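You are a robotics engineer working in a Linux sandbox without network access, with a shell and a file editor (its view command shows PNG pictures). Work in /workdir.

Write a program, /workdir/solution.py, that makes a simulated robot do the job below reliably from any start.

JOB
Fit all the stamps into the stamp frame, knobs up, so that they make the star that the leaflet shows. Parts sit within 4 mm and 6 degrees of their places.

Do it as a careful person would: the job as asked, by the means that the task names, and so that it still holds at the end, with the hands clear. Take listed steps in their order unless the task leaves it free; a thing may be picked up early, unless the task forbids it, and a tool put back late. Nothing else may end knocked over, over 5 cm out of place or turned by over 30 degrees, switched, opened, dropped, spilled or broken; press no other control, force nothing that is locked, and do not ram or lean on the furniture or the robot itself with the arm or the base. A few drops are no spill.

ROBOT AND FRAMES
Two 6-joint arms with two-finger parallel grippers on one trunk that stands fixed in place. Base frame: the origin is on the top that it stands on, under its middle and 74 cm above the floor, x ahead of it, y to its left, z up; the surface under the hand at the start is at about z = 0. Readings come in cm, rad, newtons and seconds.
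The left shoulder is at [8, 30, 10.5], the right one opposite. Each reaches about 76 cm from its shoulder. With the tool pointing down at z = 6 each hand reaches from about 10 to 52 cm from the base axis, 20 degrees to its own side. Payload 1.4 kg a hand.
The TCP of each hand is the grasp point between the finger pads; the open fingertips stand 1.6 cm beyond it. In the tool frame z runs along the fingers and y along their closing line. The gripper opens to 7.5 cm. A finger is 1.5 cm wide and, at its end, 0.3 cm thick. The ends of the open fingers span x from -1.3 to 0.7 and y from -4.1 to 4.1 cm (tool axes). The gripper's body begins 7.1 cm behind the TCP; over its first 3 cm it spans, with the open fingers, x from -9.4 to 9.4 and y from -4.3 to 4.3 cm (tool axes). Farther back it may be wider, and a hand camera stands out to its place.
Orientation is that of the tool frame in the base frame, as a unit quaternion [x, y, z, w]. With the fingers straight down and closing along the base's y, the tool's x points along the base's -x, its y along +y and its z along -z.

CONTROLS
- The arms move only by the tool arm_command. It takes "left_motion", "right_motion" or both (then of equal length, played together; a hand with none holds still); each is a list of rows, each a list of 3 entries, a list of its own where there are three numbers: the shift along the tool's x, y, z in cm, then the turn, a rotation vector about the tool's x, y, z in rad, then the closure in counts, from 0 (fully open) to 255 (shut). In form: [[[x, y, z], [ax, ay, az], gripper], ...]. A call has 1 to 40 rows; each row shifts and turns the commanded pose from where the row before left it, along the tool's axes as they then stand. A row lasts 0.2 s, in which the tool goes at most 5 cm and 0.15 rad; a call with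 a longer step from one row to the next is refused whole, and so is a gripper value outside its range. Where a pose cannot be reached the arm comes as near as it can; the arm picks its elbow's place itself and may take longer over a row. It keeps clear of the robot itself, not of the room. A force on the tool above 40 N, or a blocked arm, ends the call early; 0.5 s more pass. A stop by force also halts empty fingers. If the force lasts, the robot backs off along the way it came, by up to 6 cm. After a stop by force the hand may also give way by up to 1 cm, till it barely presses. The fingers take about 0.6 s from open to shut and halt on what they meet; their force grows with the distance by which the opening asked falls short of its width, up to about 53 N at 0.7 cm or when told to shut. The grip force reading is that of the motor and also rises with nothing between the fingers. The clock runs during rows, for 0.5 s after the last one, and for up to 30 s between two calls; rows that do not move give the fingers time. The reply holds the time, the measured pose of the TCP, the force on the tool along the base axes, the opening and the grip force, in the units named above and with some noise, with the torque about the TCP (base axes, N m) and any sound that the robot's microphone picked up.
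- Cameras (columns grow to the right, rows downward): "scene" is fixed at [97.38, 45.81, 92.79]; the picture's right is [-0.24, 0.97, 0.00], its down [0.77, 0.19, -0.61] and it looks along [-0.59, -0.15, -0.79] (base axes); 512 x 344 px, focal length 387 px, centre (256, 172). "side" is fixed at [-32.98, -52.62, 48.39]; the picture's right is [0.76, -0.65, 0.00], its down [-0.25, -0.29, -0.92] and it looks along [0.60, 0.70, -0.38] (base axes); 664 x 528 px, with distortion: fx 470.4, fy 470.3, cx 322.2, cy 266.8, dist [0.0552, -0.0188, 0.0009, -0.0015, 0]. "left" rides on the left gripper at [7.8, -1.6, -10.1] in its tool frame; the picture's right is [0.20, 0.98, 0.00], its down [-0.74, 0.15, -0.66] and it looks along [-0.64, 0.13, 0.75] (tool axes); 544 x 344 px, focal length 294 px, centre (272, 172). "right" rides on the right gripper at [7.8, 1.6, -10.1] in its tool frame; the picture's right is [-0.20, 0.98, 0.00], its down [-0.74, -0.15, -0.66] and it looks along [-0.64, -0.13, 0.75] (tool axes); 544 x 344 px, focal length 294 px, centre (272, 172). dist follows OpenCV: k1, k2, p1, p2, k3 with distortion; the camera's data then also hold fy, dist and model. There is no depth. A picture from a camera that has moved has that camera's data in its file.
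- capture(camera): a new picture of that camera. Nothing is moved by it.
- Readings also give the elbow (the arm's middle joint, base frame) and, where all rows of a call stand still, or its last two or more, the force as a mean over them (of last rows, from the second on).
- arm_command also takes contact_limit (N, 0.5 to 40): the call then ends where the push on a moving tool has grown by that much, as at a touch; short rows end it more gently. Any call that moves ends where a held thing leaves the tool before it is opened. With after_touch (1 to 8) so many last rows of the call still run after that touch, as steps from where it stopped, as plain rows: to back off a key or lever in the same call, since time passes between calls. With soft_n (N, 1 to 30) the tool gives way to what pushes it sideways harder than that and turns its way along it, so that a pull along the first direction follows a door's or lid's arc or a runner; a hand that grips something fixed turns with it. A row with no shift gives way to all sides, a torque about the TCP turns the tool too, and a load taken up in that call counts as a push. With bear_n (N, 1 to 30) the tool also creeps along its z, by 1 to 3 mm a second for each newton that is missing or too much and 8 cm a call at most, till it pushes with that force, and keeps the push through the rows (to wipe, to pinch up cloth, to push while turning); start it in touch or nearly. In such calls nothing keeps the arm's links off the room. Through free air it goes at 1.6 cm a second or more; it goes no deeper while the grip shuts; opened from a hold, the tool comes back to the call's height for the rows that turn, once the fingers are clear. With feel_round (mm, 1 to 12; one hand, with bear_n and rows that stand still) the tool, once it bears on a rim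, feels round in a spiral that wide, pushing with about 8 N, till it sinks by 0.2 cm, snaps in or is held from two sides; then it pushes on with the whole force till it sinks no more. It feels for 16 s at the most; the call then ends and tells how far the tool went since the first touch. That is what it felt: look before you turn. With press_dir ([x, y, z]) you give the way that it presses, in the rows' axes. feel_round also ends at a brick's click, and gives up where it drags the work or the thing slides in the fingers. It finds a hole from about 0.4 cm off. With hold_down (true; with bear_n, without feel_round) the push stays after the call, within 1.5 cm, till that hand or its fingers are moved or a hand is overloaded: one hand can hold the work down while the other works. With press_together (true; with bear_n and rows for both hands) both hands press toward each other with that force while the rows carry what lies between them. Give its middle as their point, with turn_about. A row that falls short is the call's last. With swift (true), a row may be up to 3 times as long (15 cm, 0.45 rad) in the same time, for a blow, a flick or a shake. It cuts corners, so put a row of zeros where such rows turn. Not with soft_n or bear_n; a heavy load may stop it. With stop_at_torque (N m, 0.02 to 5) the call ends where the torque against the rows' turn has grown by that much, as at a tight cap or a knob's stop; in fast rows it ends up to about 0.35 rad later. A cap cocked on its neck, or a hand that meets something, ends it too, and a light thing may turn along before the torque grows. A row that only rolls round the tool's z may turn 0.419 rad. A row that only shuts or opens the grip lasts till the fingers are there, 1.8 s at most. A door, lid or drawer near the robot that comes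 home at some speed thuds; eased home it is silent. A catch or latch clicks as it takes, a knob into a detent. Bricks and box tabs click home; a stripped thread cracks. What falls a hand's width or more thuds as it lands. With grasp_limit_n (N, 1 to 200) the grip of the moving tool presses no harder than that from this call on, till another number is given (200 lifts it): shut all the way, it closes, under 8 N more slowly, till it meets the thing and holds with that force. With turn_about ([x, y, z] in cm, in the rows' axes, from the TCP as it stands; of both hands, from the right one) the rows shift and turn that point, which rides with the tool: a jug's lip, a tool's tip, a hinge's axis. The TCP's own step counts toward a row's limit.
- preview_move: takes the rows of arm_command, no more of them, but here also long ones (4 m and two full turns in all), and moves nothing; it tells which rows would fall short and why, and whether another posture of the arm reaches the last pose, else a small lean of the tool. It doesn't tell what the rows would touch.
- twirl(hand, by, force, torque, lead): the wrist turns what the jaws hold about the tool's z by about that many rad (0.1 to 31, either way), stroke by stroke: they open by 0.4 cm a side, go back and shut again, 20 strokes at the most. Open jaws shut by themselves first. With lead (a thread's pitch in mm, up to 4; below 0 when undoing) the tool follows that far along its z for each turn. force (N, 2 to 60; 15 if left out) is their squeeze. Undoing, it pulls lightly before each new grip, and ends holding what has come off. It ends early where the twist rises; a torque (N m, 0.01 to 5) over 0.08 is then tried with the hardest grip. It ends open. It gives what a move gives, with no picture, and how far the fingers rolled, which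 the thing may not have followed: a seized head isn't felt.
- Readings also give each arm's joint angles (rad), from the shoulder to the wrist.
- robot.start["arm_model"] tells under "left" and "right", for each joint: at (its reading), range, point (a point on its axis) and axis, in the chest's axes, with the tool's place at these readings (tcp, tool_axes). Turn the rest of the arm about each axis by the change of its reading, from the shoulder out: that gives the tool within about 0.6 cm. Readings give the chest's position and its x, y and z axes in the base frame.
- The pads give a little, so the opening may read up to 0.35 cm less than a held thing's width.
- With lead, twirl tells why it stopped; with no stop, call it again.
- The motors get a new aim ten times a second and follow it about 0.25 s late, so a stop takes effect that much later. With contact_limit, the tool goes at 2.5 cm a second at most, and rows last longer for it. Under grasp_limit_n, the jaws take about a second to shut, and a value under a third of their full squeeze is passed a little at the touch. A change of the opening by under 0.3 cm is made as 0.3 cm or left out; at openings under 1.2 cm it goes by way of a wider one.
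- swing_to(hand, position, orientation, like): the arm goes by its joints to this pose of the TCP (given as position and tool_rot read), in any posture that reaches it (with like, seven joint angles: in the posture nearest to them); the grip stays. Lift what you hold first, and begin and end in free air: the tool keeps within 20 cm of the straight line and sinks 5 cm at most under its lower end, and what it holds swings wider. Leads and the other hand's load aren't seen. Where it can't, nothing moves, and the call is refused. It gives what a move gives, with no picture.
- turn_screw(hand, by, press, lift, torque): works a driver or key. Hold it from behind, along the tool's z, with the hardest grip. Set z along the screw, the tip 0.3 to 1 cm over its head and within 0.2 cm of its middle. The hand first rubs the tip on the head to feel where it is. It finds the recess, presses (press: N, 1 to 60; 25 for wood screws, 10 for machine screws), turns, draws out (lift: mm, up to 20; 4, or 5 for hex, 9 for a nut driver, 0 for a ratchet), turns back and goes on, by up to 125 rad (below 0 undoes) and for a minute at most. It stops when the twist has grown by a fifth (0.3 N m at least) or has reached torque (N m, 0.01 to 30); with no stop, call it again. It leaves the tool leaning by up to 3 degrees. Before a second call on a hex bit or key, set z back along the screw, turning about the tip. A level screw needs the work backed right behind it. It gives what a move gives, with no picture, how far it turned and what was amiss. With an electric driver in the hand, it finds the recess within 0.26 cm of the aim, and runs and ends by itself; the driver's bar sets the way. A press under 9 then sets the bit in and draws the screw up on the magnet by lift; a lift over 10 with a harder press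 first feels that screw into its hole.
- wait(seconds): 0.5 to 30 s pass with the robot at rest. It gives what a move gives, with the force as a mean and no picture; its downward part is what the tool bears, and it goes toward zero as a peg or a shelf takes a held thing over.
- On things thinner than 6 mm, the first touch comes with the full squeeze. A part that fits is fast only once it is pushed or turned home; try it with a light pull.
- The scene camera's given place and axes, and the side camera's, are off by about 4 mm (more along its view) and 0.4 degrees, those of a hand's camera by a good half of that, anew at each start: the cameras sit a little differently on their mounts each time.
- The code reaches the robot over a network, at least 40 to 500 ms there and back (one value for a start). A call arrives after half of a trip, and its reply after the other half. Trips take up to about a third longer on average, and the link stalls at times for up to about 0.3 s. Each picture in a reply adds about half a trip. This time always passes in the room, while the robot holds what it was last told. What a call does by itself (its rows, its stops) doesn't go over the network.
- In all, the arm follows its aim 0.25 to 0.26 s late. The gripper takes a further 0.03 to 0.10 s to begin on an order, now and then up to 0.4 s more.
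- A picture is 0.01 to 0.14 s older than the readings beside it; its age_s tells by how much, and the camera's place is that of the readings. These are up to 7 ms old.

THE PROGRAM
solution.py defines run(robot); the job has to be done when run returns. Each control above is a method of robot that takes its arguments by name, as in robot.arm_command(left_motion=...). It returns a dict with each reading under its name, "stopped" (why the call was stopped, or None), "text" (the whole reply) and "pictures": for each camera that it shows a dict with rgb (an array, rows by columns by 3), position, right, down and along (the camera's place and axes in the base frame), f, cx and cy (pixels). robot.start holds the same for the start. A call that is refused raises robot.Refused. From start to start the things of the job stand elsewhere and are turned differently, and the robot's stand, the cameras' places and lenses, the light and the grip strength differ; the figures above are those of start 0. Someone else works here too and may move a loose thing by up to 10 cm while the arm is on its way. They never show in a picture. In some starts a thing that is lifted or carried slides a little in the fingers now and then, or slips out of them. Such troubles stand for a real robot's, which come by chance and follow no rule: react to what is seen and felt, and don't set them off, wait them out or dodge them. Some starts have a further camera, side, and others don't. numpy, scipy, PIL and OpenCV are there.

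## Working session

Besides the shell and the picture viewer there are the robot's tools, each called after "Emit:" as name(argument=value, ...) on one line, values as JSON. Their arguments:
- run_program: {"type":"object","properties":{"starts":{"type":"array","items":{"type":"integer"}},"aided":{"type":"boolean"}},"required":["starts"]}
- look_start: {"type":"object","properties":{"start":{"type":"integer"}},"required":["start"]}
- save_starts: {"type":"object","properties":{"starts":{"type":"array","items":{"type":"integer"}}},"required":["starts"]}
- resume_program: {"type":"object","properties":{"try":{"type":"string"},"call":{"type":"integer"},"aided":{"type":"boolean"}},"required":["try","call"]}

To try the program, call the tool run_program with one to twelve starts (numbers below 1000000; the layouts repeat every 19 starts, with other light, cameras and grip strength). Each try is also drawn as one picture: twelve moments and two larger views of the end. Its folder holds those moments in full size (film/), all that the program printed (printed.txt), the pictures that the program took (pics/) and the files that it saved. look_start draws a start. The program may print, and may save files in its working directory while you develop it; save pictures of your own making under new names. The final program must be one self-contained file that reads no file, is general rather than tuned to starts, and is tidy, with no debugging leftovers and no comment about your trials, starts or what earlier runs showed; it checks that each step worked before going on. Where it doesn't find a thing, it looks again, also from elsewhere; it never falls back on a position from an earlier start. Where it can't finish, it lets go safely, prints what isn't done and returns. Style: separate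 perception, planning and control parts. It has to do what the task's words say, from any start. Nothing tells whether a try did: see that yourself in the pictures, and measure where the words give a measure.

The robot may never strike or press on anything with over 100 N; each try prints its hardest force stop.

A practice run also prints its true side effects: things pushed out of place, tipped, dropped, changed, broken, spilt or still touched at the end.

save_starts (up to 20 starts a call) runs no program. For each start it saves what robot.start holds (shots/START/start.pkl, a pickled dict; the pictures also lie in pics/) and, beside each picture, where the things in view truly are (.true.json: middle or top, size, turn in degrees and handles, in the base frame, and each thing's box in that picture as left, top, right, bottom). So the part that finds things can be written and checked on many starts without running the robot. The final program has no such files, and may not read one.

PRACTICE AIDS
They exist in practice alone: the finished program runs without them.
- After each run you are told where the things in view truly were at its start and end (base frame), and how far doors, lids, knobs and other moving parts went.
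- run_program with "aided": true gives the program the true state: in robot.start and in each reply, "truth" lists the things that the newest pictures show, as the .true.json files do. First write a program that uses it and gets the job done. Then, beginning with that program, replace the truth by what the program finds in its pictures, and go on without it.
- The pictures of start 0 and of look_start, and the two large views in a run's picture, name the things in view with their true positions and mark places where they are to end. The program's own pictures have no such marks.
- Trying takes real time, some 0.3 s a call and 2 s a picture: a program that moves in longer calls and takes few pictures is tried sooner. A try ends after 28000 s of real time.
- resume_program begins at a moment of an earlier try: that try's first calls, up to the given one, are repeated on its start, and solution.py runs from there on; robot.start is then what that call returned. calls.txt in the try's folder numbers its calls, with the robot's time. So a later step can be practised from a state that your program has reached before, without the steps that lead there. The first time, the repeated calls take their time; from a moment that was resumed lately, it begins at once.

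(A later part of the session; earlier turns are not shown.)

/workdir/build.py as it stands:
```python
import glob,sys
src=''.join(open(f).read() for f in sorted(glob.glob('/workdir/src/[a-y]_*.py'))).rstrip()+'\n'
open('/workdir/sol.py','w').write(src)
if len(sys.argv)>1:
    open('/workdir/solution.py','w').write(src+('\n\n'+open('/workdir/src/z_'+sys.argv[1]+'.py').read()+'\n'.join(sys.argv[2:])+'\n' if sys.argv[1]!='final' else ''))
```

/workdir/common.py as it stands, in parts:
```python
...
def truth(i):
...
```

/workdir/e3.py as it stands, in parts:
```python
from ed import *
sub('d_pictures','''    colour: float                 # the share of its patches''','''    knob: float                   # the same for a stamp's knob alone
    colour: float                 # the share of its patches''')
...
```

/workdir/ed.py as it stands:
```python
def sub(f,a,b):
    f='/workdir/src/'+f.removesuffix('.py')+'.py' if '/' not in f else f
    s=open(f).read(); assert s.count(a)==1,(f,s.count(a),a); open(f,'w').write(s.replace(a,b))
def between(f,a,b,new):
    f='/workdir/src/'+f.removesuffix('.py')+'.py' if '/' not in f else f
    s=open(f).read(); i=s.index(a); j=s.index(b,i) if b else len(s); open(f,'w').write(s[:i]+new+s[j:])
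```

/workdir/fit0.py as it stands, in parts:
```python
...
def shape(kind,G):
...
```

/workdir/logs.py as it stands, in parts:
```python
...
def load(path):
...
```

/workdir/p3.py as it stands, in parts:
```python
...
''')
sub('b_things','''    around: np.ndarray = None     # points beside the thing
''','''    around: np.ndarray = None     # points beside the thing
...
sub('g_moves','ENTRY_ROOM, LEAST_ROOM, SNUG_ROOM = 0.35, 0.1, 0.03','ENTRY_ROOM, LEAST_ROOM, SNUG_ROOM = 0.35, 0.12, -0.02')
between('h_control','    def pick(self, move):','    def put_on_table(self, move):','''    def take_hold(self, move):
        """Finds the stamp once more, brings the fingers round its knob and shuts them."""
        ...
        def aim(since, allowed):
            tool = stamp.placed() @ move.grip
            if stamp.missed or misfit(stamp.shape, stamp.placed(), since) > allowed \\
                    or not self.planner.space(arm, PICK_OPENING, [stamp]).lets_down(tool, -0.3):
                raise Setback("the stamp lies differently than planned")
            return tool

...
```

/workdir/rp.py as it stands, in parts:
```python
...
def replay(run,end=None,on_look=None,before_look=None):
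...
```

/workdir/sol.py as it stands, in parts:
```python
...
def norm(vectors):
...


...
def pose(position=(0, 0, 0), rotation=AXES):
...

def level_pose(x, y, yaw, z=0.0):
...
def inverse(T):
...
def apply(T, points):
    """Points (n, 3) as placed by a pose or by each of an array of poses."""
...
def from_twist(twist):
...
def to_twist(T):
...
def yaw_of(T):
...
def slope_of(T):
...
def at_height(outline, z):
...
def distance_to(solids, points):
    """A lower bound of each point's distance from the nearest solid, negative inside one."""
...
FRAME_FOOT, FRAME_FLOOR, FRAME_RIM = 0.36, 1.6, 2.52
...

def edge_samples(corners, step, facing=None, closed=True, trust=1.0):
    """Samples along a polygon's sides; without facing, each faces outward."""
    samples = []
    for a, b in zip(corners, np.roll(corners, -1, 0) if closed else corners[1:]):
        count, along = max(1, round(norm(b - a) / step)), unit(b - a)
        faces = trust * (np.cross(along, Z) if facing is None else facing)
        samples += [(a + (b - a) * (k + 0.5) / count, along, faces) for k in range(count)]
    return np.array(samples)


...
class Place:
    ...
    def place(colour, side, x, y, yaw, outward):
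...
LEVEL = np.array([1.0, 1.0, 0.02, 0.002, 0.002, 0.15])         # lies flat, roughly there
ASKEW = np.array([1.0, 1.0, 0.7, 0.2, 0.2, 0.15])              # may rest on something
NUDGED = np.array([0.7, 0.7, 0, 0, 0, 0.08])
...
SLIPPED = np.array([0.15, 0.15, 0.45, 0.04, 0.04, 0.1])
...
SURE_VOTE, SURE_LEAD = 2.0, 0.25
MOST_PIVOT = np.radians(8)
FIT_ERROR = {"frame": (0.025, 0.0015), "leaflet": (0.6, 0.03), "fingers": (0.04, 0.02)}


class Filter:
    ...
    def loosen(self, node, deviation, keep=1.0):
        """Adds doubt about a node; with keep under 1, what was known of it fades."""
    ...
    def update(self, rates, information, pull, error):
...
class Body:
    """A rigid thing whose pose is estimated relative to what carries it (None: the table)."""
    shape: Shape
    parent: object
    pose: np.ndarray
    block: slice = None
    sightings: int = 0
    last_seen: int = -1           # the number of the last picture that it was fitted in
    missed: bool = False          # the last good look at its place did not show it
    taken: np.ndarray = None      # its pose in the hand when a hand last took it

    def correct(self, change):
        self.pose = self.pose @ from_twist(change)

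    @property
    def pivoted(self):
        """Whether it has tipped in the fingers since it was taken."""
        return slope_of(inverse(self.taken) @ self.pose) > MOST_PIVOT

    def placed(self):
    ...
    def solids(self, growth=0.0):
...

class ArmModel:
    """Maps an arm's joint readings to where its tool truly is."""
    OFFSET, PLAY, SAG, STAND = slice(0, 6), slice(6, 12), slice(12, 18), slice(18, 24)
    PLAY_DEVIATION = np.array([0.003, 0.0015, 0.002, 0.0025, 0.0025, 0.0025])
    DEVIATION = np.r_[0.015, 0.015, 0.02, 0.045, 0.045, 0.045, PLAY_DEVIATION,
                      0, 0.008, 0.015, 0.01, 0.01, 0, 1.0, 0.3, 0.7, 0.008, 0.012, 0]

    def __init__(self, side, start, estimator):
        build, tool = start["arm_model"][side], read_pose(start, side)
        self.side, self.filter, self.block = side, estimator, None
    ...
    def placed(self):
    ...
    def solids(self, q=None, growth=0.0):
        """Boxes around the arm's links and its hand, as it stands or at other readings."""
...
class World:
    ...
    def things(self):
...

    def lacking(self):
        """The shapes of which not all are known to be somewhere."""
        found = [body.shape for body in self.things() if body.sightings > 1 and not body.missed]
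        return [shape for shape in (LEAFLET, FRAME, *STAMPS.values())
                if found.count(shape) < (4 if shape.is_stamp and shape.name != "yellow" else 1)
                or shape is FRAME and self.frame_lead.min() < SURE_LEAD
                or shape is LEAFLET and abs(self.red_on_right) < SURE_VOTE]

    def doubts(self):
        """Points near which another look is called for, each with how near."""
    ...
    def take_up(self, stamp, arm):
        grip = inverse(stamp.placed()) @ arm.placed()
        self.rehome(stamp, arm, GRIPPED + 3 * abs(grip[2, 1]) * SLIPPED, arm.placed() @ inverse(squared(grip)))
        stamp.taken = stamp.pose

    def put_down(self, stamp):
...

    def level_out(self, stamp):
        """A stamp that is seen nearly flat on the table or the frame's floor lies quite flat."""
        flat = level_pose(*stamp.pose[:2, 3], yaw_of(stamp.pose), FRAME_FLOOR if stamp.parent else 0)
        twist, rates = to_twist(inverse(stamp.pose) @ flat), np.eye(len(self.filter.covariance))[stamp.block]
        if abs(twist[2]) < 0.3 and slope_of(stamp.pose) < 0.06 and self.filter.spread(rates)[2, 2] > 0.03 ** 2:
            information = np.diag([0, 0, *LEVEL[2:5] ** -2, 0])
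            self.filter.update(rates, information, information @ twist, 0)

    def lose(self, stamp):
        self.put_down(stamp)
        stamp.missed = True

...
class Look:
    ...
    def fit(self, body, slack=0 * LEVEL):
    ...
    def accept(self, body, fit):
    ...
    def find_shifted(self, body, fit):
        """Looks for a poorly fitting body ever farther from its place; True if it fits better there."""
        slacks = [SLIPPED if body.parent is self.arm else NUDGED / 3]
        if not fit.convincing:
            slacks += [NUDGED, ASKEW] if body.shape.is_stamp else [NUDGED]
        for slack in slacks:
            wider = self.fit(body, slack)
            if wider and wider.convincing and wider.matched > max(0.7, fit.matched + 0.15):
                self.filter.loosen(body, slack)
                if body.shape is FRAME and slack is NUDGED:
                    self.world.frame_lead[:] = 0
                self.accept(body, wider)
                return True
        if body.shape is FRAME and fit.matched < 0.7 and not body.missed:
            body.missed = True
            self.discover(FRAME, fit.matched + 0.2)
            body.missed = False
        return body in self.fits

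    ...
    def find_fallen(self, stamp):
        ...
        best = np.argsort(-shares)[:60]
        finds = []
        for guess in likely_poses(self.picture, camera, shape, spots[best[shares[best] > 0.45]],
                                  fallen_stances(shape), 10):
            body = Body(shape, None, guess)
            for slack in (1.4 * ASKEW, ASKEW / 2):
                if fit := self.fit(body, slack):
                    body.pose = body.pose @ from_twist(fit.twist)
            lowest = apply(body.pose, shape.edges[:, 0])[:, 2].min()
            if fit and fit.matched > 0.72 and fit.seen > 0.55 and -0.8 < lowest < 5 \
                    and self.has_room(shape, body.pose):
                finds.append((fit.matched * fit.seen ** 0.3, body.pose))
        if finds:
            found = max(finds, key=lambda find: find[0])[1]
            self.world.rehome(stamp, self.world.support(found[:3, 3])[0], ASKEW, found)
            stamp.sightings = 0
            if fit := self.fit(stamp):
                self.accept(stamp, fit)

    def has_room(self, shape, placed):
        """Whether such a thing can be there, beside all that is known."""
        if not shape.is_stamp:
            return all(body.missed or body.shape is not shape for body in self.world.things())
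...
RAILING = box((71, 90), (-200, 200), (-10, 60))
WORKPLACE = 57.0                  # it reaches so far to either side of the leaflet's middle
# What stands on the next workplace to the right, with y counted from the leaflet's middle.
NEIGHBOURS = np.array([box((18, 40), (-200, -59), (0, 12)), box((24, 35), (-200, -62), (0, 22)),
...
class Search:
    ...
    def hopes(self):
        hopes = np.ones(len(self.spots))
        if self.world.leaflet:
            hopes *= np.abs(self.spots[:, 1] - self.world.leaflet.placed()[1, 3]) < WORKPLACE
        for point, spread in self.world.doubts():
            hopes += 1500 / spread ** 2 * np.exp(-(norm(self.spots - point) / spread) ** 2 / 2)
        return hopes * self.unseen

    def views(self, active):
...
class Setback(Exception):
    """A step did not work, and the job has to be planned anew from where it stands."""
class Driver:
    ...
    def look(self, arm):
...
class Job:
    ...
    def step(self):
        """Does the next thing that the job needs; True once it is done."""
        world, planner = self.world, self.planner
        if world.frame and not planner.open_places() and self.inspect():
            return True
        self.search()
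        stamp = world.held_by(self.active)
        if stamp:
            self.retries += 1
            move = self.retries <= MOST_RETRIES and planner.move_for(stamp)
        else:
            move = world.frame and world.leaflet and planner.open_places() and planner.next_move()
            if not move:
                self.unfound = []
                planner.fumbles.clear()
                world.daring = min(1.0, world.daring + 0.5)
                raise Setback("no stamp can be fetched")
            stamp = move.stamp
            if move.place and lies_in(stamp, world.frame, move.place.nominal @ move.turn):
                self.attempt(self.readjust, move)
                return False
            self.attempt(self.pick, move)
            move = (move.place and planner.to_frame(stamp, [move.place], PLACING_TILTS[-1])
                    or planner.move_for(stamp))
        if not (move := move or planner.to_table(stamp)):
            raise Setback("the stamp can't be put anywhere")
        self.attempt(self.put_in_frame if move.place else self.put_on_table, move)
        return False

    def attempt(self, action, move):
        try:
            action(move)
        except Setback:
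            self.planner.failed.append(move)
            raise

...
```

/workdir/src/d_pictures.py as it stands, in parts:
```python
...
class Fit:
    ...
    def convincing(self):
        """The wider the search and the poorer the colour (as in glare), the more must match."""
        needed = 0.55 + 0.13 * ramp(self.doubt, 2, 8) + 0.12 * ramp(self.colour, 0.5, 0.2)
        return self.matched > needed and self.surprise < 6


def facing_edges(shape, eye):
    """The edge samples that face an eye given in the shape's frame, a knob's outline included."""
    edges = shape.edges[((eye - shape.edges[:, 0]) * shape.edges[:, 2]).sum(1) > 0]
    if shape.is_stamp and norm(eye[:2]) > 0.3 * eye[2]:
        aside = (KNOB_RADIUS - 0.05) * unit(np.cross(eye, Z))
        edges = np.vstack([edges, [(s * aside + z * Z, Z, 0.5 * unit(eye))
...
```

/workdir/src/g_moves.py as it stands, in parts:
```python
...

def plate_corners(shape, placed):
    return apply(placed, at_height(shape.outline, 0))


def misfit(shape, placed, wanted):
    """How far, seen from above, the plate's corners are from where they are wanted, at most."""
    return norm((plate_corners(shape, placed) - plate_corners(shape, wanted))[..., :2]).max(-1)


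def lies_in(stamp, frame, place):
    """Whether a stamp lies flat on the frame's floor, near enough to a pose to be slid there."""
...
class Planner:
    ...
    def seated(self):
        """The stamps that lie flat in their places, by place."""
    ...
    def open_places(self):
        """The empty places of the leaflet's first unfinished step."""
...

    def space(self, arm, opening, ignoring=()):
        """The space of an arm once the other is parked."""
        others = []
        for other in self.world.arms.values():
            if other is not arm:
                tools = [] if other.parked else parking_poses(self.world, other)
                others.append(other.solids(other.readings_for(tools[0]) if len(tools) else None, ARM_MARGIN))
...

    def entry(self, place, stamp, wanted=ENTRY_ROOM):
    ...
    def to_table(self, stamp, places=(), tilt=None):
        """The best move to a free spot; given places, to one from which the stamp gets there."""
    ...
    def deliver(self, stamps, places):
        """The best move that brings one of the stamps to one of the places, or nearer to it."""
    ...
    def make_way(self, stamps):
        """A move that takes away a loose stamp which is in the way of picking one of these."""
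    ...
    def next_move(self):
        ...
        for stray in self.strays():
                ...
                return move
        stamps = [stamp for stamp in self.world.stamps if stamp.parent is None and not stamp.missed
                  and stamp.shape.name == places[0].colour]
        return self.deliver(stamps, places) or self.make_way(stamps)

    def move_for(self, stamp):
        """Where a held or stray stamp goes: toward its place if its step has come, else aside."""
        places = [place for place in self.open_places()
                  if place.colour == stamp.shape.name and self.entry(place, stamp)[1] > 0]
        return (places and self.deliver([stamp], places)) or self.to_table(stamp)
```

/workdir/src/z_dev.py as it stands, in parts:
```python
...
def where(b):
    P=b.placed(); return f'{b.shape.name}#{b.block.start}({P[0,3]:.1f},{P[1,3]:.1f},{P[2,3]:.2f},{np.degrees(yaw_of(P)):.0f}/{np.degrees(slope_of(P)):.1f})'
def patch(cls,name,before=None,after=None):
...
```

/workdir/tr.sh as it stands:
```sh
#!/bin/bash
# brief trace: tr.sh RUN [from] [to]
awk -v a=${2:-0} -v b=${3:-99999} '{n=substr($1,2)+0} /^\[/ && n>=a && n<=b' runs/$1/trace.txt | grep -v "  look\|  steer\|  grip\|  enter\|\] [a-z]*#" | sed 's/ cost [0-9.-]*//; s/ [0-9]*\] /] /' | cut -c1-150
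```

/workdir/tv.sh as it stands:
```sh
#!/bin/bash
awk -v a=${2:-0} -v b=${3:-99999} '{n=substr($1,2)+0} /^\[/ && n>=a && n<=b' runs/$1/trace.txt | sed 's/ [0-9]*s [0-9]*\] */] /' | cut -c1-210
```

```bash
cd /workdir; ./tv.sh 012_start34 825 1030 | cut -c1-170
```

```text
[826] look r [ 38.02 -23.49   6.98] fr97 bl81 te92 bl81 ye100 re87 wh78 reH78 te72 le82 |  red#150(38.3,-23.4,3.46,133/0.1) [-0.19  0.05  0.52]
[831] look r [ 37.96 -23.51   7.06] fr97 bl83 te92 ye100 le81 wh75 reH78 te76 bl76 re80 |  red#150(38.2,-23.4,3.54,134/0.0) [-0.2   0.05  0.52]
[831] steer 0.046 tol 0.063
[836] look r [ 37.93 -23.49   5.64] fr100 wh87 bl89 te90 ye100 re95 le84 reH73 te77 bl80 wh65 |  red#150(38.2,-23.4,2.12,134/0.1) [-0.2   0.05  0.52]
[836] enter 0.14
[841] look r [ 37.93 -23.54   5.32] fr100 wh91 reH83 bl85 te85 ye100 le88 te78 bl77 |  red#150(38.2,-23.5,1.80,134/0.2) [-0.22  0.05  0.52]
[846] look r [ 37.94 -23.6    5.31] fr100 wh91 bl86 te80 te81 ye100 le88 reH79 bl78 |  red#150(38.2,-23.5,1.79,134/0.2) [-0.22  0.04  0.52]
[851] look r [ 37.95 -23.62   5.32] fr100 wh92 reH80 bl88 ye100 le88 te77 te77 bl77 |  red#150(38.3,-23.5,1.80,134/0.2) [-0.22  0.04  0.52]
[851] steer 0.149 tol 0.07
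[852] grip 2.6 2.55
[854] look r [ 35.22 -24.09  11.22] fr100 wh91 te83 ye99 wh83 bl89 le84 re72 bl80 te60 re76 |   
[854] SETBACK the stamp does not sit in its place
[854] PICK right red#150(38.0,-23.4,2.00,134/4.0) tilt 10 cost 1.27 -> [ 6.77 -3.39]
[856] look r [ 35.4  -26.27  11.2 ] fr100 wh89 te83 ye94 wh89 wh93 re95 le85 re62 bl70 re63 te66 bl60 |   
[858] look r [ 37.94 -24.22   8.41] fr100 wh87 re84 bl86 bl82 te94 ye90 wh90 re77 le76 |   
[862] grip 0 1.26
[864] look r [ 38.03 -23.75  10.74] fr100 bl90 bl82 ye89 wh85 wh72 reH66 te62 re74 le75 |  red#150(38.2,-23.4,7.23,135/3.5) [-0.06  0.03  0.5 ]
[864] PUT right red#150(38.2,-23.4,7.23,135/3.5) tilt 10 cost 0.9 -> [ 6.77 -3.39]
[866] look r [ 36.52 -25.54  11.1 ] fr90 te85 bl86 ye92 wh86 le83 reH70 te77 bl69 re74 te69 |  red#150(36.4,-25.6,7.56,134/4.1) [-0.06  0.04  0.5 ]
[869] look r [ 38.27 -23.79   7.06] fr100 te95 ye91 wh94 te66 reH66 bl78 bl80 re77 le72 |  red#150(38.3,-23.7,3.51,134/0.3) [-0.05  0.05  0.51]
[874] look r [ 38.13 -23.6    7.01] fr94 bl82 te98 ye94 wh94 te62 reH72 bl78 re73 le73 |  red#150(38.2,-23.5,3.46,134/0.3) [-0.05  0.05  0.51]
[877] look r [ 38.19 -23.59   7.01] fr100 bl84 bl81 te93 ye94 wh96 te60 reH73 re75 le71 |  red#150(38.2,-23.5,3.47,134/0.3) [-0.05  0.06  0.51]
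[882] look r [ 38.27 -23.64   7.09] fr100 bl86 bl83 te96 ye90 wh95 te62 reH72 re74 le73 |  red#150(38.3,-23.5,3.54,134/0.0) [-0.06  0.06  0.52]
[882] steer 0.106 tol 0.069
[887] look r [ 38.21 -23.67   5.61] fr100 te89 ye94 wh96 le81 te71 reH69 bl72 bl79 re79 |  red#150(38.3,-23.5,2.06,134/0.1) [-0.06  0.06  0.52]
[887] enter 0.15
[890] look r [ 38.31 -23.65   5.2 ] fr100 bl81 te88 ye93 wh95 te77 reH72 bl70 re78 le78 |  red#150(38.3,-23.5,1.66,135/0.3) [-0.07  0.06  0.51]
[895] look r [ 38.3  -23.66   5.23] fr100 bl82 te85 ye93 wh92 le81 te69 reH70 bl73 re79 |  red#150(38.3,-23.5,1.69,135/0.3) [-0.07  0.06  0.51]
[900] look r [ 38.29 -23.68   5.32] fr100 bl81 re80 te87 ye92 wh94 te74 reH69 bl70 le80 |  red#150(38.3,-23.5,1.78,134/0.1) [-0.07  0.07  0.51]
[900] steer 0.106 tol 0.07
[901] grip 2.6 2.55
[903] look r [ 36.95 -25.89  11.2 ] fr100 te91 bl83 ye89 wh89 le87 wh80 re84 te70 bl73 re74 te57 |   
[903] SETBACK the stamp does not sit in its place
[903] PICK right red#150(38.0,-23.7,2.26,135/4.1) tilt 10 cost 2.05 -> [ 6.77 -3.39]
[905] look r [ 35.13 -23.25  11.17] fr98 wh81 wh94 ye100 le74 bl77 re87 te68 te72 re62 |   
[907] look r [ 37.42 -23.42   9.29] fr97 te88 wh96 bl70 re85 wh87 re73 le75 |   
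[910] grip 0 1.22
[912] look r [ 37.39 -23.02  10.7 ] fr97 wh90 bl77 reH60 te71 wh79 re78 le69 |  red#150(37.7,-23.0,7.26,134/1.6) [-0.13  0.1   0.43]
[912] PUT right red#150(37.7,-23.0,7.26,134/1.6) tilt 10 cost 1.65 -> [ 6.77 -3.39]
[914] look r [ 36.03 -21.93  11.19] fr100 wh82 wh92 te85 ye99 le69 reH77 te65 re67 |  red#150(36.2,-21.8,7.58,134/2.1) [-0.13  0.21  0.58]
[917] look r [ 37.82 -23.35   7.05] fr94 bl85 te82 wh86 wh91 te96 ye100 reH75 re58 le68 |  red#150(38.1,-23.3,3.42,134/0.9) [-0.11  0.19  0.6 ]
[922] look r [ 37.75 -23.37   7.08] fr92 te85 wh85 wh95 te97 ye100 reH77 re65 |  red#150(38.0,-23.3,3.44,134/0.2) [-0.1   0.22  0.61]
[927] look r [ 37.82 -23.38   7.1 ] fr99 te85 wh90 wh90 te93 ye100 reH72 re66 |  red#150(38.1,-23.3,3.45,134/0.3) [-0.1   0.21  0.61]
[929] look r [ 37.78 -23.43   7.1 ] fr99 te82 wh83 wh88 te96 ye100 reH78 re65 |  red#150(38.1,-23.4,3.43,134/0.2) [-0.1   0.2   0.64]
[929] steer 0.156 tol 0.074
[929] ENTRY FAILED 0.17
[931] look r [ 37.69 -23.47   7.55] fr100 te80 wh82 wh89 te93 ye93 bl77 reH72 re63 |  red#150(37.9,-23.4,3.89,134/0.3) [-0.09  0.21  0.63]
[936] look r [ 37.86 -23.45   7.21] fr96 te85 wh87 wh91 te94 ye100 bl82 reH65 re74 |  red#150(38.1,-23.4,3.55,134/0.3) [-0.09  0.21  0.63]
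[941] look r [ 37.82 -23.43   7.16] fr96 bl83 te85 wh85 wh90 te90 ye100 reH73 re65 |  red#150(38.1,-23.4,3.49,134/0.2) [-0.09  0.2   0.64]
[943] look r [ 37.75 -23.46   7.15] fr97 wh86 wh91 te93 ye100 reH75 te74 re74 |  red#150(38.0,-23.4,3.49,134/0.2) [-0.09  0.21  0.63]
[945] look r [ 37.76 -23.48   7.13] fr100 wh92 wh91 te90 ye100 reH71 te74 re77 |  red#150(38.0,-23.4,3.46,134/0.3) [-0.09  0.22  0.64]
[945] steer 0.168 tol 0.085
[950] look r [ 37.67 -23.44   6.13] fr96 reH81 te85 wh90 wh93 te83 re79 |  red#150(37.9,-23.3,2.45,134/0.3) [-0.1   0.23  0.65]
[950] ENTRY FAILED 0.17
[952] look r [ 37.37 -23.4    7.3 ] fr100 wh86 wh86 te95 reH66 te70 re71 |  red#150(37.6,-23.3,3.62,134/0.9) [-0.09  0.24  0.64]
[957] look r [ 37.73 -23.46   7.11] fr97 wh90 wh85 te96 ye100 reH73 te73 re70 |  red#150(38.0,-23.4,3.44,134/0.3) [-0.09  0.24  0.64]
[960] look r [ 37.73 -23.48   7.07] fr100 wh90 wh91 te95 ye100 reH76 te78 re77 |  red#150(38.0,-23.4,3.40,134/0.1) [-0.09  0.24  0.64]
[963] look r [ 37.7  -23.49   7.1 ] fr100 wh94 wh90 te98 ye100 reH71 te74 re78 |  red#150(38.0,-23.4,3.43,134/0.2) [-0.08  0.24  0.64]
[967] look r [ 37.75 -23.5    7.12] fr100 wh91 wh91 te97 ye100 bl72 reH71 te76 re83 |  red#150(38.0,-23.4,3.45,134/0.2) [-0.08  0.24  0.64]
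[967] steer 0.122 tol 0.087
[972] look r [ 37.71 -23.44   6.13] fr96 wh90 wh88 te88 reH72 te78 re77 |  red#150(38.0,-23.3,2.46,134/0.5) [-0.08  0.23  0.64]
[972] ENTRY FAILED 0.18
[974] look r [ 37.48 -23.47   7.46] fr97 wh83 wh90 te85 te74 re78 |  red#150(37.7,-23.3,3.78,134/0.7) [-0.08  0.23  0.64]
[976] look r [ 37.29 -23.61   7.69] fr100 wh82 wh91 te82 reH58 te74 re80 |  red#150(37.5,-23.5,4.01,133/1.0) [-0.08  0.22  0.64]
[976] SETBACK the stamp does not go in
[978] look r [ 37.22 -23.65  11.14] fr100 wh94 bl67 reH62 te74 wh75 re79 le69 |  red#150(37.4,-23.5,7.46,133/1.2) [-0.08  0.23  0.64]
[978] PUT right red#150(37.4,-23.5,7.46,133/1.2) tilt 6 cost 2.35 -> [ 6.77 -3.39]
[980] look r [ 36.23 -23.04  11.14] fr98 wh95 te85 le68 te69 wh77 re70 |  red#150(36.4,-22.9,7.47,134/2.3) [-0.08  0.23  0.64]
[982] look r [ 36.02 -23.06  11.59] fr97 wh80 wh90 le72 reH73 te68 te78 re64 |  red#150(36.3,-23.1,7.43,135/7.6) [-0.52  0.07  1.17]
[988] look r [ 37.18 -23.03   7.61] fr96 wh86 wh88 te90 reH71 te80 re72 |  red#150(37.7,-23.5,3.53,133/1.5) [-0.45  0.09  1.14]
[992] look r [ 37.47 -22.91   7.64] fr96 wh81 wh88 te89 ye90 bl72 reH75 te74 re66 |  red#150(38.0,-23.3,3.57,134/0.6) [-0.41  0.1   1.11]
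[994] look r [ 37.44 -23.08   7.45] fr96 wh90 wh92 te83 ye94 reH76 te75 re61 |  red#150(37.9,-23.4,3.37,134/0.7) [-0.4  0.1  1.1]
[999] look r [ 37.5  -23.11   7.6 ] fr96 wh92 te94 ye99 reH64 te72 wh75 re65 |  red#150(38.0,-23.4,3.53,134/0.1) [-0.4  0.1  1.1]
[999] steer 0.086 tol 0.092
[1004] look r [ 37.45 -23.14   6.17] fr91 reH89 wh85 wh92 te86 te76 re66 |  red#150(37.9,-23.4,2.09,134/0.1) [-0.39  0.09  1.1 ]
[1004] enter 0.19
[1007] look r [ 37.69 -23.2    5.93] fr95 reH83 wh86 wh93 te90 ye100 te77 re68 |  red#150(38.2,-23.5,1.82,134/0.1) [-0.42  0.08  1.14]
[1009] look r [ 37.69 -23.2    5.93] fr95 wh86 wh94 te90 ye100 reH80 te77 re70 |  red#150(38.2,-23.5,1.81,134/0.3) [-0.44  0.08  1.16]
[1014] look r [ 37.69 -23.19   5.91] fr95 reH84 wh90 wh92 te83 ye100 te77 re67 |  red#150(38.2,-23.5,1.78,134/0.4) [-0.45  0.07  1.17]
[1014] steer 0.076 tol 0.07
[1015] grip 2.6 2.55
[1017] look r [ 35.9  -22.02  11.29] fr95 bl83 wh84 wh86 te83 ye100 bl86 le72 re70 te68 re61 |   
[1017] PLACED red off [-0.1   0.03] 0.0 of 17
[1019] look r [ 30.53 -21.78  13.98] fr100 ye91 wh89 wh87 bl90 le72 te74 re60 re63 te63 te71 re65 bl79 |   
[1021] look r [ 29.32 -19.32  13.93] fr96 ye96 wh82 bl87 te96 bl92 wh88 bl83 le85 te78 te60 wh69 re62 re62 |   
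[1023] look r [ 29.6  -20.74  13.95] fr99 ye97 te88 bl83 bl87 wh90 wh89 le94 te62 re56 re81 te55 re69 |   
[1025] look r [ 31.59 -21.82  13.84] fr96 ye100 te86 bl91 re91 wh86 bl84 wh93 te86 le79 re55 te66 re79 |   
[1026] frame#120(31.4,-20.0,-0.00,-1/0.0)
[1026] leaflet#84(53.2,-22.2,0.02,-1/0.3)
[1026] blue#72(23.8,-12.2,1.59,-1/0.0)
[1026] blue#78(39.2,-12.5,1.59,-1/0.1)
[1026] blue#90(38.9,-27.7,1.59,-0/0.2)
[1026] white#96(40.0,-20.0,1.61,89/0.2)
[1026] blue#102(23.6,-27.6,1.61,179/0.1)
[1026] teal#108(38.3,-16.7,1.61,44/0.2)
[1026] teal#114(28.1,-13.0,1.60,134/0.0)
[1026] white#126(22.9,-19.9,1.61,-91/0.1)
[1026] red#132(27.9,-26.8,1.60,44/0.1)
[1026] teal#138(24.5,-23.3,1.60,-136/0.0)
[1026] white#144(31.6,-11.5,1.61,179/0.2)
[1026] red#150(38.2,-23.5,1.60,135/0.0)
[1026] red#156(24.5,-16.5,1.60,-46/0.1)
[1026] yellow#162(31.2,-20.0,1.62,-1/0.0)
[1026] red#168(35.0,-13.2,1.61,-136/0.2)
[1026] teal#174(34.6,-26.9,1.60,-45/0.2)
[1026] white#180(31.2,-28.4,1.62,-0/0.1)
```

```bash
cd /workdir; cat > e1.py <<'EOF'
from ed import *
# --- white needs its knob
sub('d_pictures','''        return self.matched > needed and self.surprise < 6
''','''        return self.matched > needed and self.surprise < 6

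    def identifies(self, shape):
        """Whether it can stand for a first sighting: white has no colour to go by but its knob."""
        if not shape.is_stamp:
            return self.convincing and self.seen > 0.25
        return self.convincing and self.seen > 0.55 and (shape.name != "white" or self.knob > 0.35)
''')
sub('e_world','''            if fit and fit.convincing and fit.matched > least and fit.colour > 0.35 * shape.is_stamp \\
                    and fit.seen > (0.6 if shape.is_stamp else 0.25):
''','''            if fit and fit.identifies(shape) and fit.matched > least and fit.colour > 0.35 * shape.is_stamp:
''')
sub('e_world','''            lowest = apply(body.pose, shape.edges[:, 0])[:, 2].min()
            if fit and fit.matched > 0.72 and fit.seen > 0.55 and -0.8 < lowest < 5 \\
                    and self.has_room(shape, body.pose):
''','''            points = apply(body.pose, shape.edges[:, 0])
            if fit and fit.identifies(shape) and fit.matched > 0.72 and -0.8 < points[:, 2].min() < 5 \\
                    and distance_to(self.world.frame.solids(), points).min() > -0.5 \\
                    and self.has_room(shape, body.pose):
''')
sub('e_world','''            stamp.sightings = 0
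            if fit := self.fit(stamp):
                self.accept(stamp, fit)
''','''            stamp.sightings = 0
            if fit := self.fit(stamp):
                self.accept(stamp, fit)
            for hidden in self.world.stamps:
                if hidden.parent and norm(hidden.placed()[:3, 3] - found[:3, 3]) < shape.radius + 4:
                    hidden.missed = False
''')
# --- doubted and outside stamps do not count as found
sub('e_world','''    taken: np.ndarray = None      # its pose in the hand when a hand last took it
''','''    doubted: bool = False         # it could not be fetched, so it may be something else
    taken: np.ndarray = None      # its pose in the hand when a hand last took it
''')
sub('e_world','''        found = [body.shape for body in self.things() if body.sightings > 1 and not body.missed]
''','''        found = [body.shape for body in self.things() if body.sightings > 1 and not body.missed
                 and not body.doubted and self.in_workplace(body.placed()[:3, 3])]
''')
sub('e_world','''    def lacking(self):
''','''    def in_workplace(self, points):
        return np.abs(points[..., 1] - self.leaflet.placed()[1, 3]) < WORKPLACE if self.leaflet else True

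    def lacking(self):
''')
sub('e_world','''        stamp.taken = stamp.pose
''','''        stamp.taken, stamp.doubted = stamp.pose, False
''')
sub('f_paths','''WORKPLACE = 57.0                  # it reaches so far to either side of the leaflet's middle
''','')
sub('e_world','''MOST_PIVOT = np.radians(8)
''','''MOST_PIVOT = np.radians(8)
WORKPLACE = 57.0                  # it reaches so far to either side of the leaflet's middle
''')
sub('f_paths','''        if self.world.leaflet:
            hopes *= np.abs(self.spots[:, 1] - self.world.leaflet.placed()[1, 3]) < WORKPLACE
        for point, spread in self.world.doubts():
            hopes += 1500 / spread ** 2 * np.exp(-(norm(self.spots - point) / spread) ** 2 / 2)
        return hopes * self.unseen
''','''        for point, spread in self.world.doubts():
            hopes += 1500 / spread ** 2 * np.exp(-(norm(self.spots - point) / spread) ** 2 / 2)
        return hopes * self.unseen * self.world.in_workplace(self.spots)
''')
EOF
python e1.py; python build.py; cat > t33.py <<'EOF'
import json,glob,numpy as np
# extent of true stamp y relative to leaflet
for s in range(19):
    T={}
    for f in glob.glob(f'shots/{s}/pics/*.true.json'):
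        d=json.load(open(f))
        for t in (d if isinstance(d,list) else d.get('things',d)):
            T[(t['name'],tuple(np.round(t.get('middle',t.get('top')),0)))]=t
    L=[k for k in T if 'leaflet' in k[0]]
    ys=[k[1][1] for k in T if 'stamp' in k[0] and 'frame' not in k[0]]
    print(s,[k[1] for k in L][:1], (min(ys)-L[0][1][1], max(ys)-L[0][1][1]) if L else None, len(ys))
EOF
python t33.py
```

```text
AttributeError: 'NoneType' object has no attribute 'rint'

The above exception was the direct cause of the following exception:

Traceback (most recent call last):
  File "/workdir/t33.py", line 8, in <module>
    T[(t['name'],tuple(np.round(t.get('middle',t.get('top')),0)))]=t
                       ~~~~~~~~^^^^^^^^^^^^^^^^^^^^^^^^^^^^^^^^
TypeError: loop of ufunc does not support argument 0 of type NoneType which has no callable rint method
```

```bash
cd /workdir; ls shots/0 shots/0/pics; head -c 900 shots/0/pics/*scene.true.json; echo; cat common.py | head -40
```

```text
shots/0:
pics
start.pkl

shots/0/pics:
000_left.json
000_left.png
000_left.true.json
000_right.json
000_right.png
000_right.true.json
000_scene.json
000_scene.png
000_scene.true.json
000_side.json
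000_side.png
000_side.true.json
{"time_s": 0.0, "things": [{"name": "stamp frame", "centre": [31.3, 30.4, 1.3], "size": [23.2, 23.2, 2.5], "yaw": -90.0, "tilt": 0, "foot_top_z": [0.0, 2.5], "box": [209, 143, 305, 219]}, {"name": "small square stamp", "centre": [55.2, -7.7, 2.0], "size": [5.0, 5.0, 4.0], "yaw": -1.0, "tilt": 0, "foot_top_z": [0.0, 4.0], "box": [91, 207, 117, 229]}, {"name": "small square stamp", "centre": [47.0, 76.5, 2.0], "size": [5.0, 5.0, 4.0], "yaw": 173.0, "tilt": 0, "foot_top_z": [0.0, 4.0], "box": [408, 247, 431, 272]}, {"name": "small square stamp", "centre": [31.9, -13.7, 2.0], "size": [5.0, 5.0, 4.0], "yaw": 137.0, "tilt": 0, "foot_top_z": [0.0, 4.0], "box": [110, 141, 132, 160]}, {"name": "small square stamp", "centre": [25.0, 74.7, 2.0], "size": [5.0, 5.0, 4.0], "yaw": -141.0, "tilt": 0, "foot_top_z": [0.0, 4.0], "box": [400, 179, 426, 200]}, {"name": "large triangle stamp", "centre": [29.5
import pickle, json, glob, numpy as np, cv2
def start(i): return pickle.load(open(f'/workdir/shots/{i}/start.pkl','rb'))
def truth(i):
    T={}
    for f in glob.glob(f'/workdir/shots/{i}/pics/*.true.json'):
        for t in json.load(open(f))['things']:
            T[(t['name'],tuple(t['centre']))]=t
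    return list(T.values())
def project(p,X):
    X=np.asarray(X,float); d=X-p['position']
    z=d@p['along']; x=d@p['right']/z; y=d@p['down']/z
    if 'dist' in p:
        k1,k2,p1,p2,k3=p['dist']; r2=x*x+y*y; s=1+k1*r2+k2*r2*r2+k3*r2**3
        x,y=x*s+2*p1*x*y+p2*(r2+2*x*x), y*s+p1*(r2+2*y*y)+2*p2*x*y
    return np.stack([p['cx']+p['f']*x,p['cy']+p.get('fy',p['f'])*y],-1)
def ortho(p,x0,x1,y0,y1,z,res):
    xs=np.arange(x1,x0,-res); ys=np.arange(y1,y0,-res)
    X,Y=np.meshgrid(xs,ys,indexing='ij')
    uv=project(p,np.stack([X,Y,X*0+z],-1)).astype(np.float32)
    return cv2.remap(p['rgb'],uv[...,0],uv[...,1],cv2.INTER_CUBIC)
```

```bash
cd /workdir; cat > t33.py <<'EOF'
from common import *
for s in range(19):
    T=truth(s)
    L=[t for t in T if 'leaflet' in t['name']]
    ys=np.array([t['centre'][1] for t in T if t['name'].endswith('stamp')])
    print(s,[t['centre'] for t in L], np.round([ys.min()-L[0]['centre'][1], ys.max()-L[0]['centre'][1]],1) if L else (ys.min(),ys.max()), len(ys))
EOF
python t33.py; grep -h "leaflet#" runs/01[012]*/trace.txt | grep -v MISSED | head -30
```

```text
0 [] (np.float64(-13.7), np.float64(76.5)) 15
1 [] (np.float64(-23.6), np.float64(84.4)) 15
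2 [] (np.float64(-69.7), np.float64(23.1)) 15
3 [] (np.float64(-26.3), np.float64(63.3)) 15
4 [] (np.float64(-61.9), np.float64(32.3)) 15
5 [] (np.float64(-31.9), np.float64(67.1)) 15
6 [] (np.float64(-40.4), np.float64(60.2)) 15
7 [] (np.float64(-17.1), np.float64(75.7)) 15
8 [] (np.float64(-68.8), np.float64(26.8)) 15
9 [] (np.float64(-29.5), np.float64(70.7)) 15
10 [] (np.float64(-70.3), np.float64(31.3)) 15
11 [] (np.float64(-65.8), np.float64(32.7)) 15
12 [] (np.float64(-58.5), np.float64(41.3)) 15
13 [] (np.float64(-71.0), np.float64(28.9)) 15
14 [] (np.float64(-25.3), np.float64(72.0)) 15
15 [] (np.float64(-69.0), np.float64(25.5)) 15
16 [] (np.float64(-72.3), np.float64(29.2)) 15
17 [] (np.float64(-14.4), np.float64(82.5)) 15
18 [] (np.float64(-70.7), np.float64(31.7)) 15
[525 598s 614] leaflet#72(53.4,30.1,0.01,0/0.2)
[750 1027s 1027] leaflet#162(52.9,-25.8,0.02,1/0.3)
[797 1023s 1059] leaflet#108(53.4,-21.3,0.01,-1/0.2)
[360 497s 491] leaflet#126(53.6,32.2,0.01,-0/0.2)
[660 834s 1162] leaflet#72(53.0,29.9,0.01,1/0.3)
[682 952s 1295] leaflet#102(51.3,21.3,0.01,0/0.2)
[633 740s 1005] leaflet#102(51.3,14.6,0.01,2/0.2)
[644 776s 1095] leaflet#126(53.6,32.0,0.02,-0/0.3)
[597 737s 1019] leaflet#156(52.0,-17.8,0.02,3/0.2)
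[661 801s 1119] leaflet#138(51.9,30.3,0.01,1/0.2)
[672 807s 1065] leaflet#72(52.5,30.7,0.01,0/0.3)
[696 1126s 1326] leaflet#114(53.6,20.4,0.02,-2/0.2)
[672 1024s 1250] leaflet#132(51.2,-17.5,0.01,5/0.2)
[265 326s 493] leaflet#78(51.8,-20.0,0.00,-0/0.1)
[656 1032s 1255] leaflet#78(53.3,-9.1,0.01,1/0.2)
[692 914s 1199] leaflet#144(52.4,-20.2,0.01,0/0.2)
[629 1004s 1231] leaflet#126(53.4,20.0,0.01,0/0.2)
[1026 1063s 1466] leaflet#84(53.2,-22.2,0.02,-1/0.3)
[741 912s 1152] leaflet#120(52.1,-23.1,0.01,-4/0.3)
[726 810s 1102] leaflet#84(53.5,-22.1,0.02,1/0.2)
```

```bash
cd /workdir; cat > e2.py <<'EOF'
from ed import *
between('e_world','''        slacks = [SLIPPED if body.parent is self.arm else NUDGED / 3]''','''                self.filter.loosen(body, slack)''','''        slacks = [SLIPPED if body.parent is self.arm else NUDGED / 3]
        if not fit.convincing:
            slacks += [NUDGED, ASKEW] if body.shape.is_stamp else [NUDGED]
        for slack in slacks:
            wider = self.fit(body, slack)
            if wider and slack is ASKEW and body.parent is not self.arm \\
                    and (wider.matched < 0.78 or nearly_flat(body, body.pose @ from_twist(wider.twist))):
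                continue
            if wider and wider.convincing and wider.matched > max(0.7, fit.matched + 0.15):
''')
between('e_world','''    def level_out(self, stamp):''','''    def lose(self''','''    def level_out(self, stamp):
        """A stamp that is seen nearly flat on the table or the frame's floor lies quite flat."""
        flat = level_pose(*stamp.pose[:2, 3], yaw_of(stamp.pose), FRAME_FLOOR if stamp.parent else 0)
        twist, rates = to_twist(inverse(stamp.pose) @ flat), np.eye(len(self.filter.covariance))[stamp.block]
        if nearly_flat(stamp, stamp.pose) and self.filter.spread(rates)[2, 2] > 0.03 ** 2:
            information = np.diag([0, 0, *LEVEL[2:5] ** -2, 0])
            self.filter.update(rates, information, information @ twist, 0)

''')
sub('e_world','''class ArmModel:
''','''def nearly_flat(stamp, lying):
    """Whether a stamp at this pose on its support is too low all round to rest on another thing."""
    heights = plate_corners(stamp.shape, lying)[:, 2] - (FRAME_FLOOR if stamp.parent else 0)
    return heights.max() < 0.85 and slope_of(lying) < 0.11


class ArmModel:
''')
between('g_moves','''def plate_corners(''','''def misfit(''','')
sub('b_things','''def edge_samples(''','''def plate_corners(shape, placed):
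    return apply(placed, at_height(shape.outline, 0))


def edge_samples(''')
between('g_moves','''    def move_for(self, stamp):''',None,'''    def move_for(self, stamp):
        """Where a held or stray stamp goes: to a place that it is in or whose step has come, else aside."""
        due, seats = self.open_places(), self.seated()
        places = [place for place in self.places if place.colour == stamp.shape.name and place not in seats
                  and (place in due or any(lies_in(stamp, self.world.frame, place.nominal @ turn)
                                           for turn in stamp.shape.like_turns))
                  and self.entry(place, stamp)[1] > 0]
        return (places and self.deliver([stamp], places)) or self.to_table(stamp)


''')
sub('g_moves','''        stamps = [stamp for stamp in self.world.stamps if stamp.parent is None and not stamp.missed
                  and stamp.shape.name == places[0].colour]
        return self.deliver(stamps, places) or self.make_way(stamps)
''','''        return self.deliver(self.due_stamps(), places) or self.make_way(self.due_stamps())
''')
sub('g_moves','''    def space(self, arm, opening, ignoring=()):
''','''    def due_stamps(self):
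        """The loose stamps that the leaflet's first unfinished step asks for."""
        colours = {place.colour for place in self.open_places()}
        return [stamp for stamp in self.world.stamps
                if stamp.parent is None and not stamp.missed and stamp.shape.name in colours]

    def space(self, arm, opening, ignoring=()):
''')
sub('h_control','''            if not move:
                self.unfound = []
                planner.fumbles.clear()
                world.daring = min(1.0, world.daring + 0.5)
                raise Setback("no stamp can be fetched")
''','''            if not move:
                self.think_again()
                raise Setback("no stamp can be fetched")
''')
sub('h_control','''    def attempt(self, action, move):
''','''    def think_again(self):
        """With no move left: searches anew, narrows the margins, and at last doubts what was found."""
        self.unfound = []
        self.planner.fumbles.clear()
        for stamp in self.planner.due_stamps():
            stamp.doubted = self.world.daring == 1
        self.world.daring = min(1.0, self.world.daring + 0.5)

    def attempt(self, action, move):
''')
sub('h_control','''            if stamp.missed or misfit(stamp.shape, stamp.placed(), since) > allowed \\
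''','''            sunk = (plate_corners(stamp.shape, since) - plate_corners(stamp.shape, stamp.placed()))[:, 2]
            if stamp.missed or misfit(stamp.shape, stamp.placed(), since) > allowed or sunk.max() > 0.8 \\
''')
EOF
python e2.py; python build.py; tail -c 300 src/g_moves.py | cat -A | tail -4; cat mock.py | head -60
```

```text
                  and self.entry(place, stamp)[1] > 0]$
        return (places and self.deliver([stamp], places)) or self.to_table(stamp)$
$
$
import sys,time,traceback; import sol; from sol import *; from viz import truth_poses; from common import start,truth
np.set_printoptions(precision=1,suppress=True,linewidth=200)
class Fake:
    class Refused(Exception): pass
    def __init__(s,i):
        s.start=start(i); s.cmd={k:read_pose(s.start,k) for k in ('left','right')}; s.base={k:np.r_[s.start['arm_model'][k]['point'][0][:2],0] for k in s.cmd}
        s.q={k:joints_of(s.base[k],s.cmd[k]) for k in s.cmd}; s.w={k:7.5 for k in s.cmd}; s.t=0; s.pics=0; s.calls=0
    def capture(s,camera): s.pics+=1; return {'pictures':{camera:None}}
    def arm_command(s,**kw):
        s.calls+=1
        for k,rows in kw.items():
            k=k.split('_')[0]; assert 1<=len(rows)<=40
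            for p,r,g in rows:
                assert norm(np.array(p))<=5 and norm(np.array(r))<=.15,(p,r)
                s.cmd[k]=s.cmd[k]@from_twist(np.r_[p,r]); x=joints_of(s.base[k],s.cmd[k])-s.q[k]; s.q[k]=s.q[k]+x-FRICTION*np.tanh(x/FRICTION); s.t+=.2
            s.w[k]=7.5*(1-g/255); T=chain(s.base[k],s.q[k])[0]
            if s.w[k]<1.4 and any(b.parent is s.world.arms[k] or norm(apply(b.placed(),np.array([3.05*Z]))[0]-T[:3,3])<1.5 for b in s.world.stamps): s.w[k]=1.4
        s.t+=.7; out={'stopped':None,'text':''}
        for k in s.cmd:
            T=chain(s.base[k],s.q[k])[0]; out[k+'_position']=T[:3,3]; out[k+'_tool_rot']=Rotation.from_matrix(T[:3,:3]).as_quat(); out[k+'_grip_width']=s.w[k]
        return out
def layout(i,rng):
    out=[];n=0
    for k,T in truth_poses(truth(i)):
        T=level_pose(*T[:2,3],yaw_of(T))
        if k=='frame': out.append((FRAME,T)); y0=round(T[1,3]/10)*10; out.append((LEAFLET,level_pose(51,y0+1,0)))
        else:
            c={'sq':'blue','lt':'white','ysq':'yellow'}.get(k) or ('red','teal')[(n:=n+1)%2]; out.append((STAMPS[c],T))
    for c,shape in STAMPS.items():
        while sum(s is shape for s,_ in out)<(1 if c=='yellow' else 4):
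            p=np.array([rng.uniform(10,52),y0+rng.uniform(-52,52),0])
            if distance_to(np.vstack([move_solids(T,s.solids) for s,T in out]),p+.5*Z)>shape.radius+2 and min(norm(p-[6,30,0]),norm(p-[6,-30,0]),norm(p))>12+shape.radius: out.append((shape,level_pose(*p[:2],rng.uniform(0,6.3))))
    return out
def main(i,verbose):
    rob=Fake(i); todo=layout(i,np.random.default_rng(i)); log=[]
    def observe(w,arm,shot):
        rob.world=w; w.pictures+=1; cam=arm.camera.placed()
        def vis(shape,T):
            x,y,z=apply(inverse(cam)@T,shape.edges[:,0]).T; ok=(z>3)&(abs(x)<.9*z)&(abs(y)<.57*z)&(norm(stack(x,y,z))<50)
            if arm.opening<1 and not w.held_by(arm): ok&=(abs(x)>.25*z)|(y<.05*z)
            return ok.mean()>(.6 if shape.is_stamp else .2)
        for k,(shape,T) in list(enumerate(todo))[::-1]:
            if vis(shape,T):
                b=Body(shape,None,T); w.filter.add(b,LEVEL); todo.pop(k); w.stamps.append(b) if shape.is_stamp else setattr(w,shape.name,b)
        class L: fits={}
        for b in w.things():
            if vis(b.shape,b.placed()):
                b.sightings+=1; b.last_seen=w.pictures; L.fits[b]=1
                w.red_on_right+=b.shape is LEAFLET; w.frame_lead+=.15*(b.shape is FRAME)
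        return L
    World.observe=observe; job=Job(rob)
    for name in ('pick','put_in_frame','put_on_table','search'):
        def wrap(name,old):
            def f(m=None):
                if name=='search':
                    p=rob.pics; old()
                    if rob.pics>p: log.append(f'search{rob.pics-p}')
                    return
                if verbose: print(name,m.arm.side,m.stamp.shape.name,m.stamp.placed()[:3,3],round(np.degrees(np.arccos(-m.grip[2,2]))),round(m.cost,1),m.place.nominal[:2,3] if m.place else m.spot[:2,3],round(rob.t),round(time.process_time()-t0,1))
                if name=='put_on_table': log.append(f'{m.arm.side[0]}{np.degrees(np.arccos(-m.grip[2,2])):.0f}')
```

```bash
cd /workdir; export OMP_NUM_THREADS=1; cat > t34.py <<'EOF'
import sys; from rp import *
run=sys.argv[1]; end=int(sys.argv[2]) if len(sys.argv)>2 else None
prev={}
def where(b):
    P=b.placed(); return f'{b.shape.name}#{b.block.start}({P[0,3]:.1f},{P[1,3]:.1f},{P[2,3]:.2f},{np.degrees(yaw_of(P)):.0f}/{np.degrees(slope_of(P)):.1f})'
def on(i,w,look,r):
    for b in w.things():
        P=b.placed(); held=isinstance(b.parent,ArmModel)
        st=(b.missed,held,bool(not held and b.shape.is_stamp and (slope_of(b.pose)>.05 or abs(b.pose[2,3]-(FRAME_FLOOR if b.parent else 0))>.25)))
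        if b not in prev: print(i,'new',where(b),round(look.fits[b].matched,2) if b in look.fits else '',round(look.fits[b].knob,2) if b in look.fits else '')
        elif (st[0],st[2])!=(prev[b][0],prev[b][2]): print(i,'missed' if st[0] else 'askew' if st[2] else 'ok',where(b))
        prev[b]=st
w=replay(run,end,on)
print([s.name for s in w.lacking()])
EOF
(timeout 550 python t34.py 012_start30 > o30.txt 2>&1 &) ; timeout 550 python mock.py 0 11 2>&1 | tail -5; sleep 60; cat o30.txt
```

```text
All stamps sit in their places.
0 t 517 calls 291 pics 182 cpu 11 search11 l42 r35 l58 r10 l48
All stamps sit in their places.
11 t 527 calls 290 pics 180 cpu 9 search15 l20 l48 l10 l10
0 new blue#72(51.5,16.5,-0.00,46/0.0) 0.88 0.83
0 new frame#84(35.2,-20.4,-0.00,4/0.0) 0.77 0.71
0 new leaflet#78(50.7,-20.4,0.00,4/0.0) 0.9 0.83
0 new white#90(44.8,-40.1,0.00,90/0.0) 0.97 0.96
0 new teal#96(59.4,-67.1,0.00,-106/0.0) 0.97 0.88
0 new teal#102(50.7,-52.6,0.00,-18/0.0) 0.95 0.93
3 new teal#108(41.0,-53.9,0.00,41/0.0) 0.89 0.72
5 new blue#114(29.2,-65.7,0.00,10/0.0) 0.89 0.95
7 new red#120(26.4,-55.2,0.00,80/0.0) 0.92 0.88
9 new red#126(20.4,-46.0,0.00,-50/0.0) 0.85 0.72
11 new white#132(42.9,3.8,0.00,-65/0.0) 0.97 0.96
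15 new blue#138(31.6,-38.4,0.00,50/0.0) 0.94 0.81
17 new yellow#144(28.2,1.8,0.00,-11/0.0) 0.96 0.96
19 new teal#150(29.5,22.2,0.00,-150/0.0) 0.96 0.88
21 new blue#156(62.2,7.4,0.00,68/0.0) 0.82 0.28
21 new red#162(30.5,31.9,0.00,-150/0.0) 0.81 0.42
27 new white#168(6.7,-61.8,0.00,-128/0.0) 0.93 0.83
31 new white#174(20.2,18.4,0.00,123/0.0) 0.92 0.88
31 new red#180(12.1,6.1,0.00,74/0.0) 0.94 0.77
[]
```

```bash
cd /workdir; export OMP_NUM_THREADS=1; (timeout 570 python t34.py 012_start35 > o35.txt 2>&1 &) ; timeout 570 python t34.py 012_start34 > o34.txt 2>&1; grep -v " new " o34.txt; echo; grep -v " new " o35.txt | head -40
```

```text
[]
```

```bash
cd /workdir; sleep 5; cat o34.txt | tail -30; echo; cat o35.txt; pgrep -af t34; ./tr.sh 012_start35 | tail -22
```

```text
0 new blue#72(50.1,14.8,-0.00,36/0.0) 0.9 0.83
0 new blue#78(47.2,23.7,-0.00,53/0.0) 0.88 0.5
0 new leaflet#84(53.2,-21.6,0.00,-2/0.0) 0.9 0.81
0 new blue#90(47.7,-26.5,0.00,4/0.0) 0.84 0.83
0 new white#96(46.2,-44.5,-0.00,82/0.0) 0.88 0.7
6 new blue#102(53.0,-54.7,-0.00,54/0.0) 0.85 0.82
6 new teal#108(43.5,-57.6,-0.00,29/0.0) 0.84 0.8
8 new teal#114(46.1,-68.2,-0.00,-45/0.0) 0.92 0.85
12 new frame#120(31.1,-19.7,0.00,-0/0.0) 0.84 0.79
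12 new white#126(33.4,-62.6,-0.00,-156/0.0) 0.88 0.78
12 new red#132(15.6,-38.1,0.00,-15/0.0) 0.86 0.68
12 new teal#138(24.2,-52.1,-0.00,140/0.0) 0.81 0.84
16 new white#144(39.1,3.3,0.00,-83/0.0) 0.86 0.77
16 new red#150(34.1,-37.7,-0.00,91/0.0) 0.75 0.88
18 new red#156(30.7,17.9,0.00,-39/0.0) 0.89 0.65
18 new yellow#162(26.3,0.5,0.00,72/0.0) 0.99 0.96
20 new red#168(24.7,24.6,0.00,131/0.0) 0.81 0.29
20 new teal#174(48.2,-2.6,0.00,-26/0.0) 0.95 0.83
22 new white#180(17.7,14.4,0.00,73/0.0) 0.75 0.88
[]

5990 timeout 570 python t34.py 012_start35
[703 857s] SETBACK no stamp can be fetched
[721 884s] PICK right teal#114(31.2,-11.2,1.61,135/0.0) tilt 10 -> [14.   -3.05]
[732 894s] RELAY right teal#114(31.2,-11.3,7.32,135/0.3) tilt 10 -> [14.   -3.04]
[740 903s] SETBACK no stamp can be fetched
[740 903s] SETBACK no stamp can be fetched
[740 903s] SETBACK no stamp can be fetched
[740 903s] SETBACK no stamp can be fetched
[740 903s] SETBACK no stamp can be fetched
[740 903s] SETBACK no stamp can be fetched
[740 903s] SETBACK no stamp can be fetched
[740 903s] SETBACK no stamp can be fetched
[740 903s] SETBACK no stamp can be fetched
[740 903s] SETBACK no stamp can be fetched
[740 903s] SETBACK no stamp can be fetched
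[740 903s] SETBACK no stamp can be fetched
[740 903s] SETBACK no stamp can be fetched
[740 903s] SETBACK no stamp can be fetched
[740 903s] SETBACK no stamp can be fetched
[740 903s] SETBACK no stamp can be fetched
[740 903s] SETBACK no stamp can be fetched
[740 903s] SETBACK no stamp can be fetched
[740 903s] SETBACK no stamp can be fetched
```

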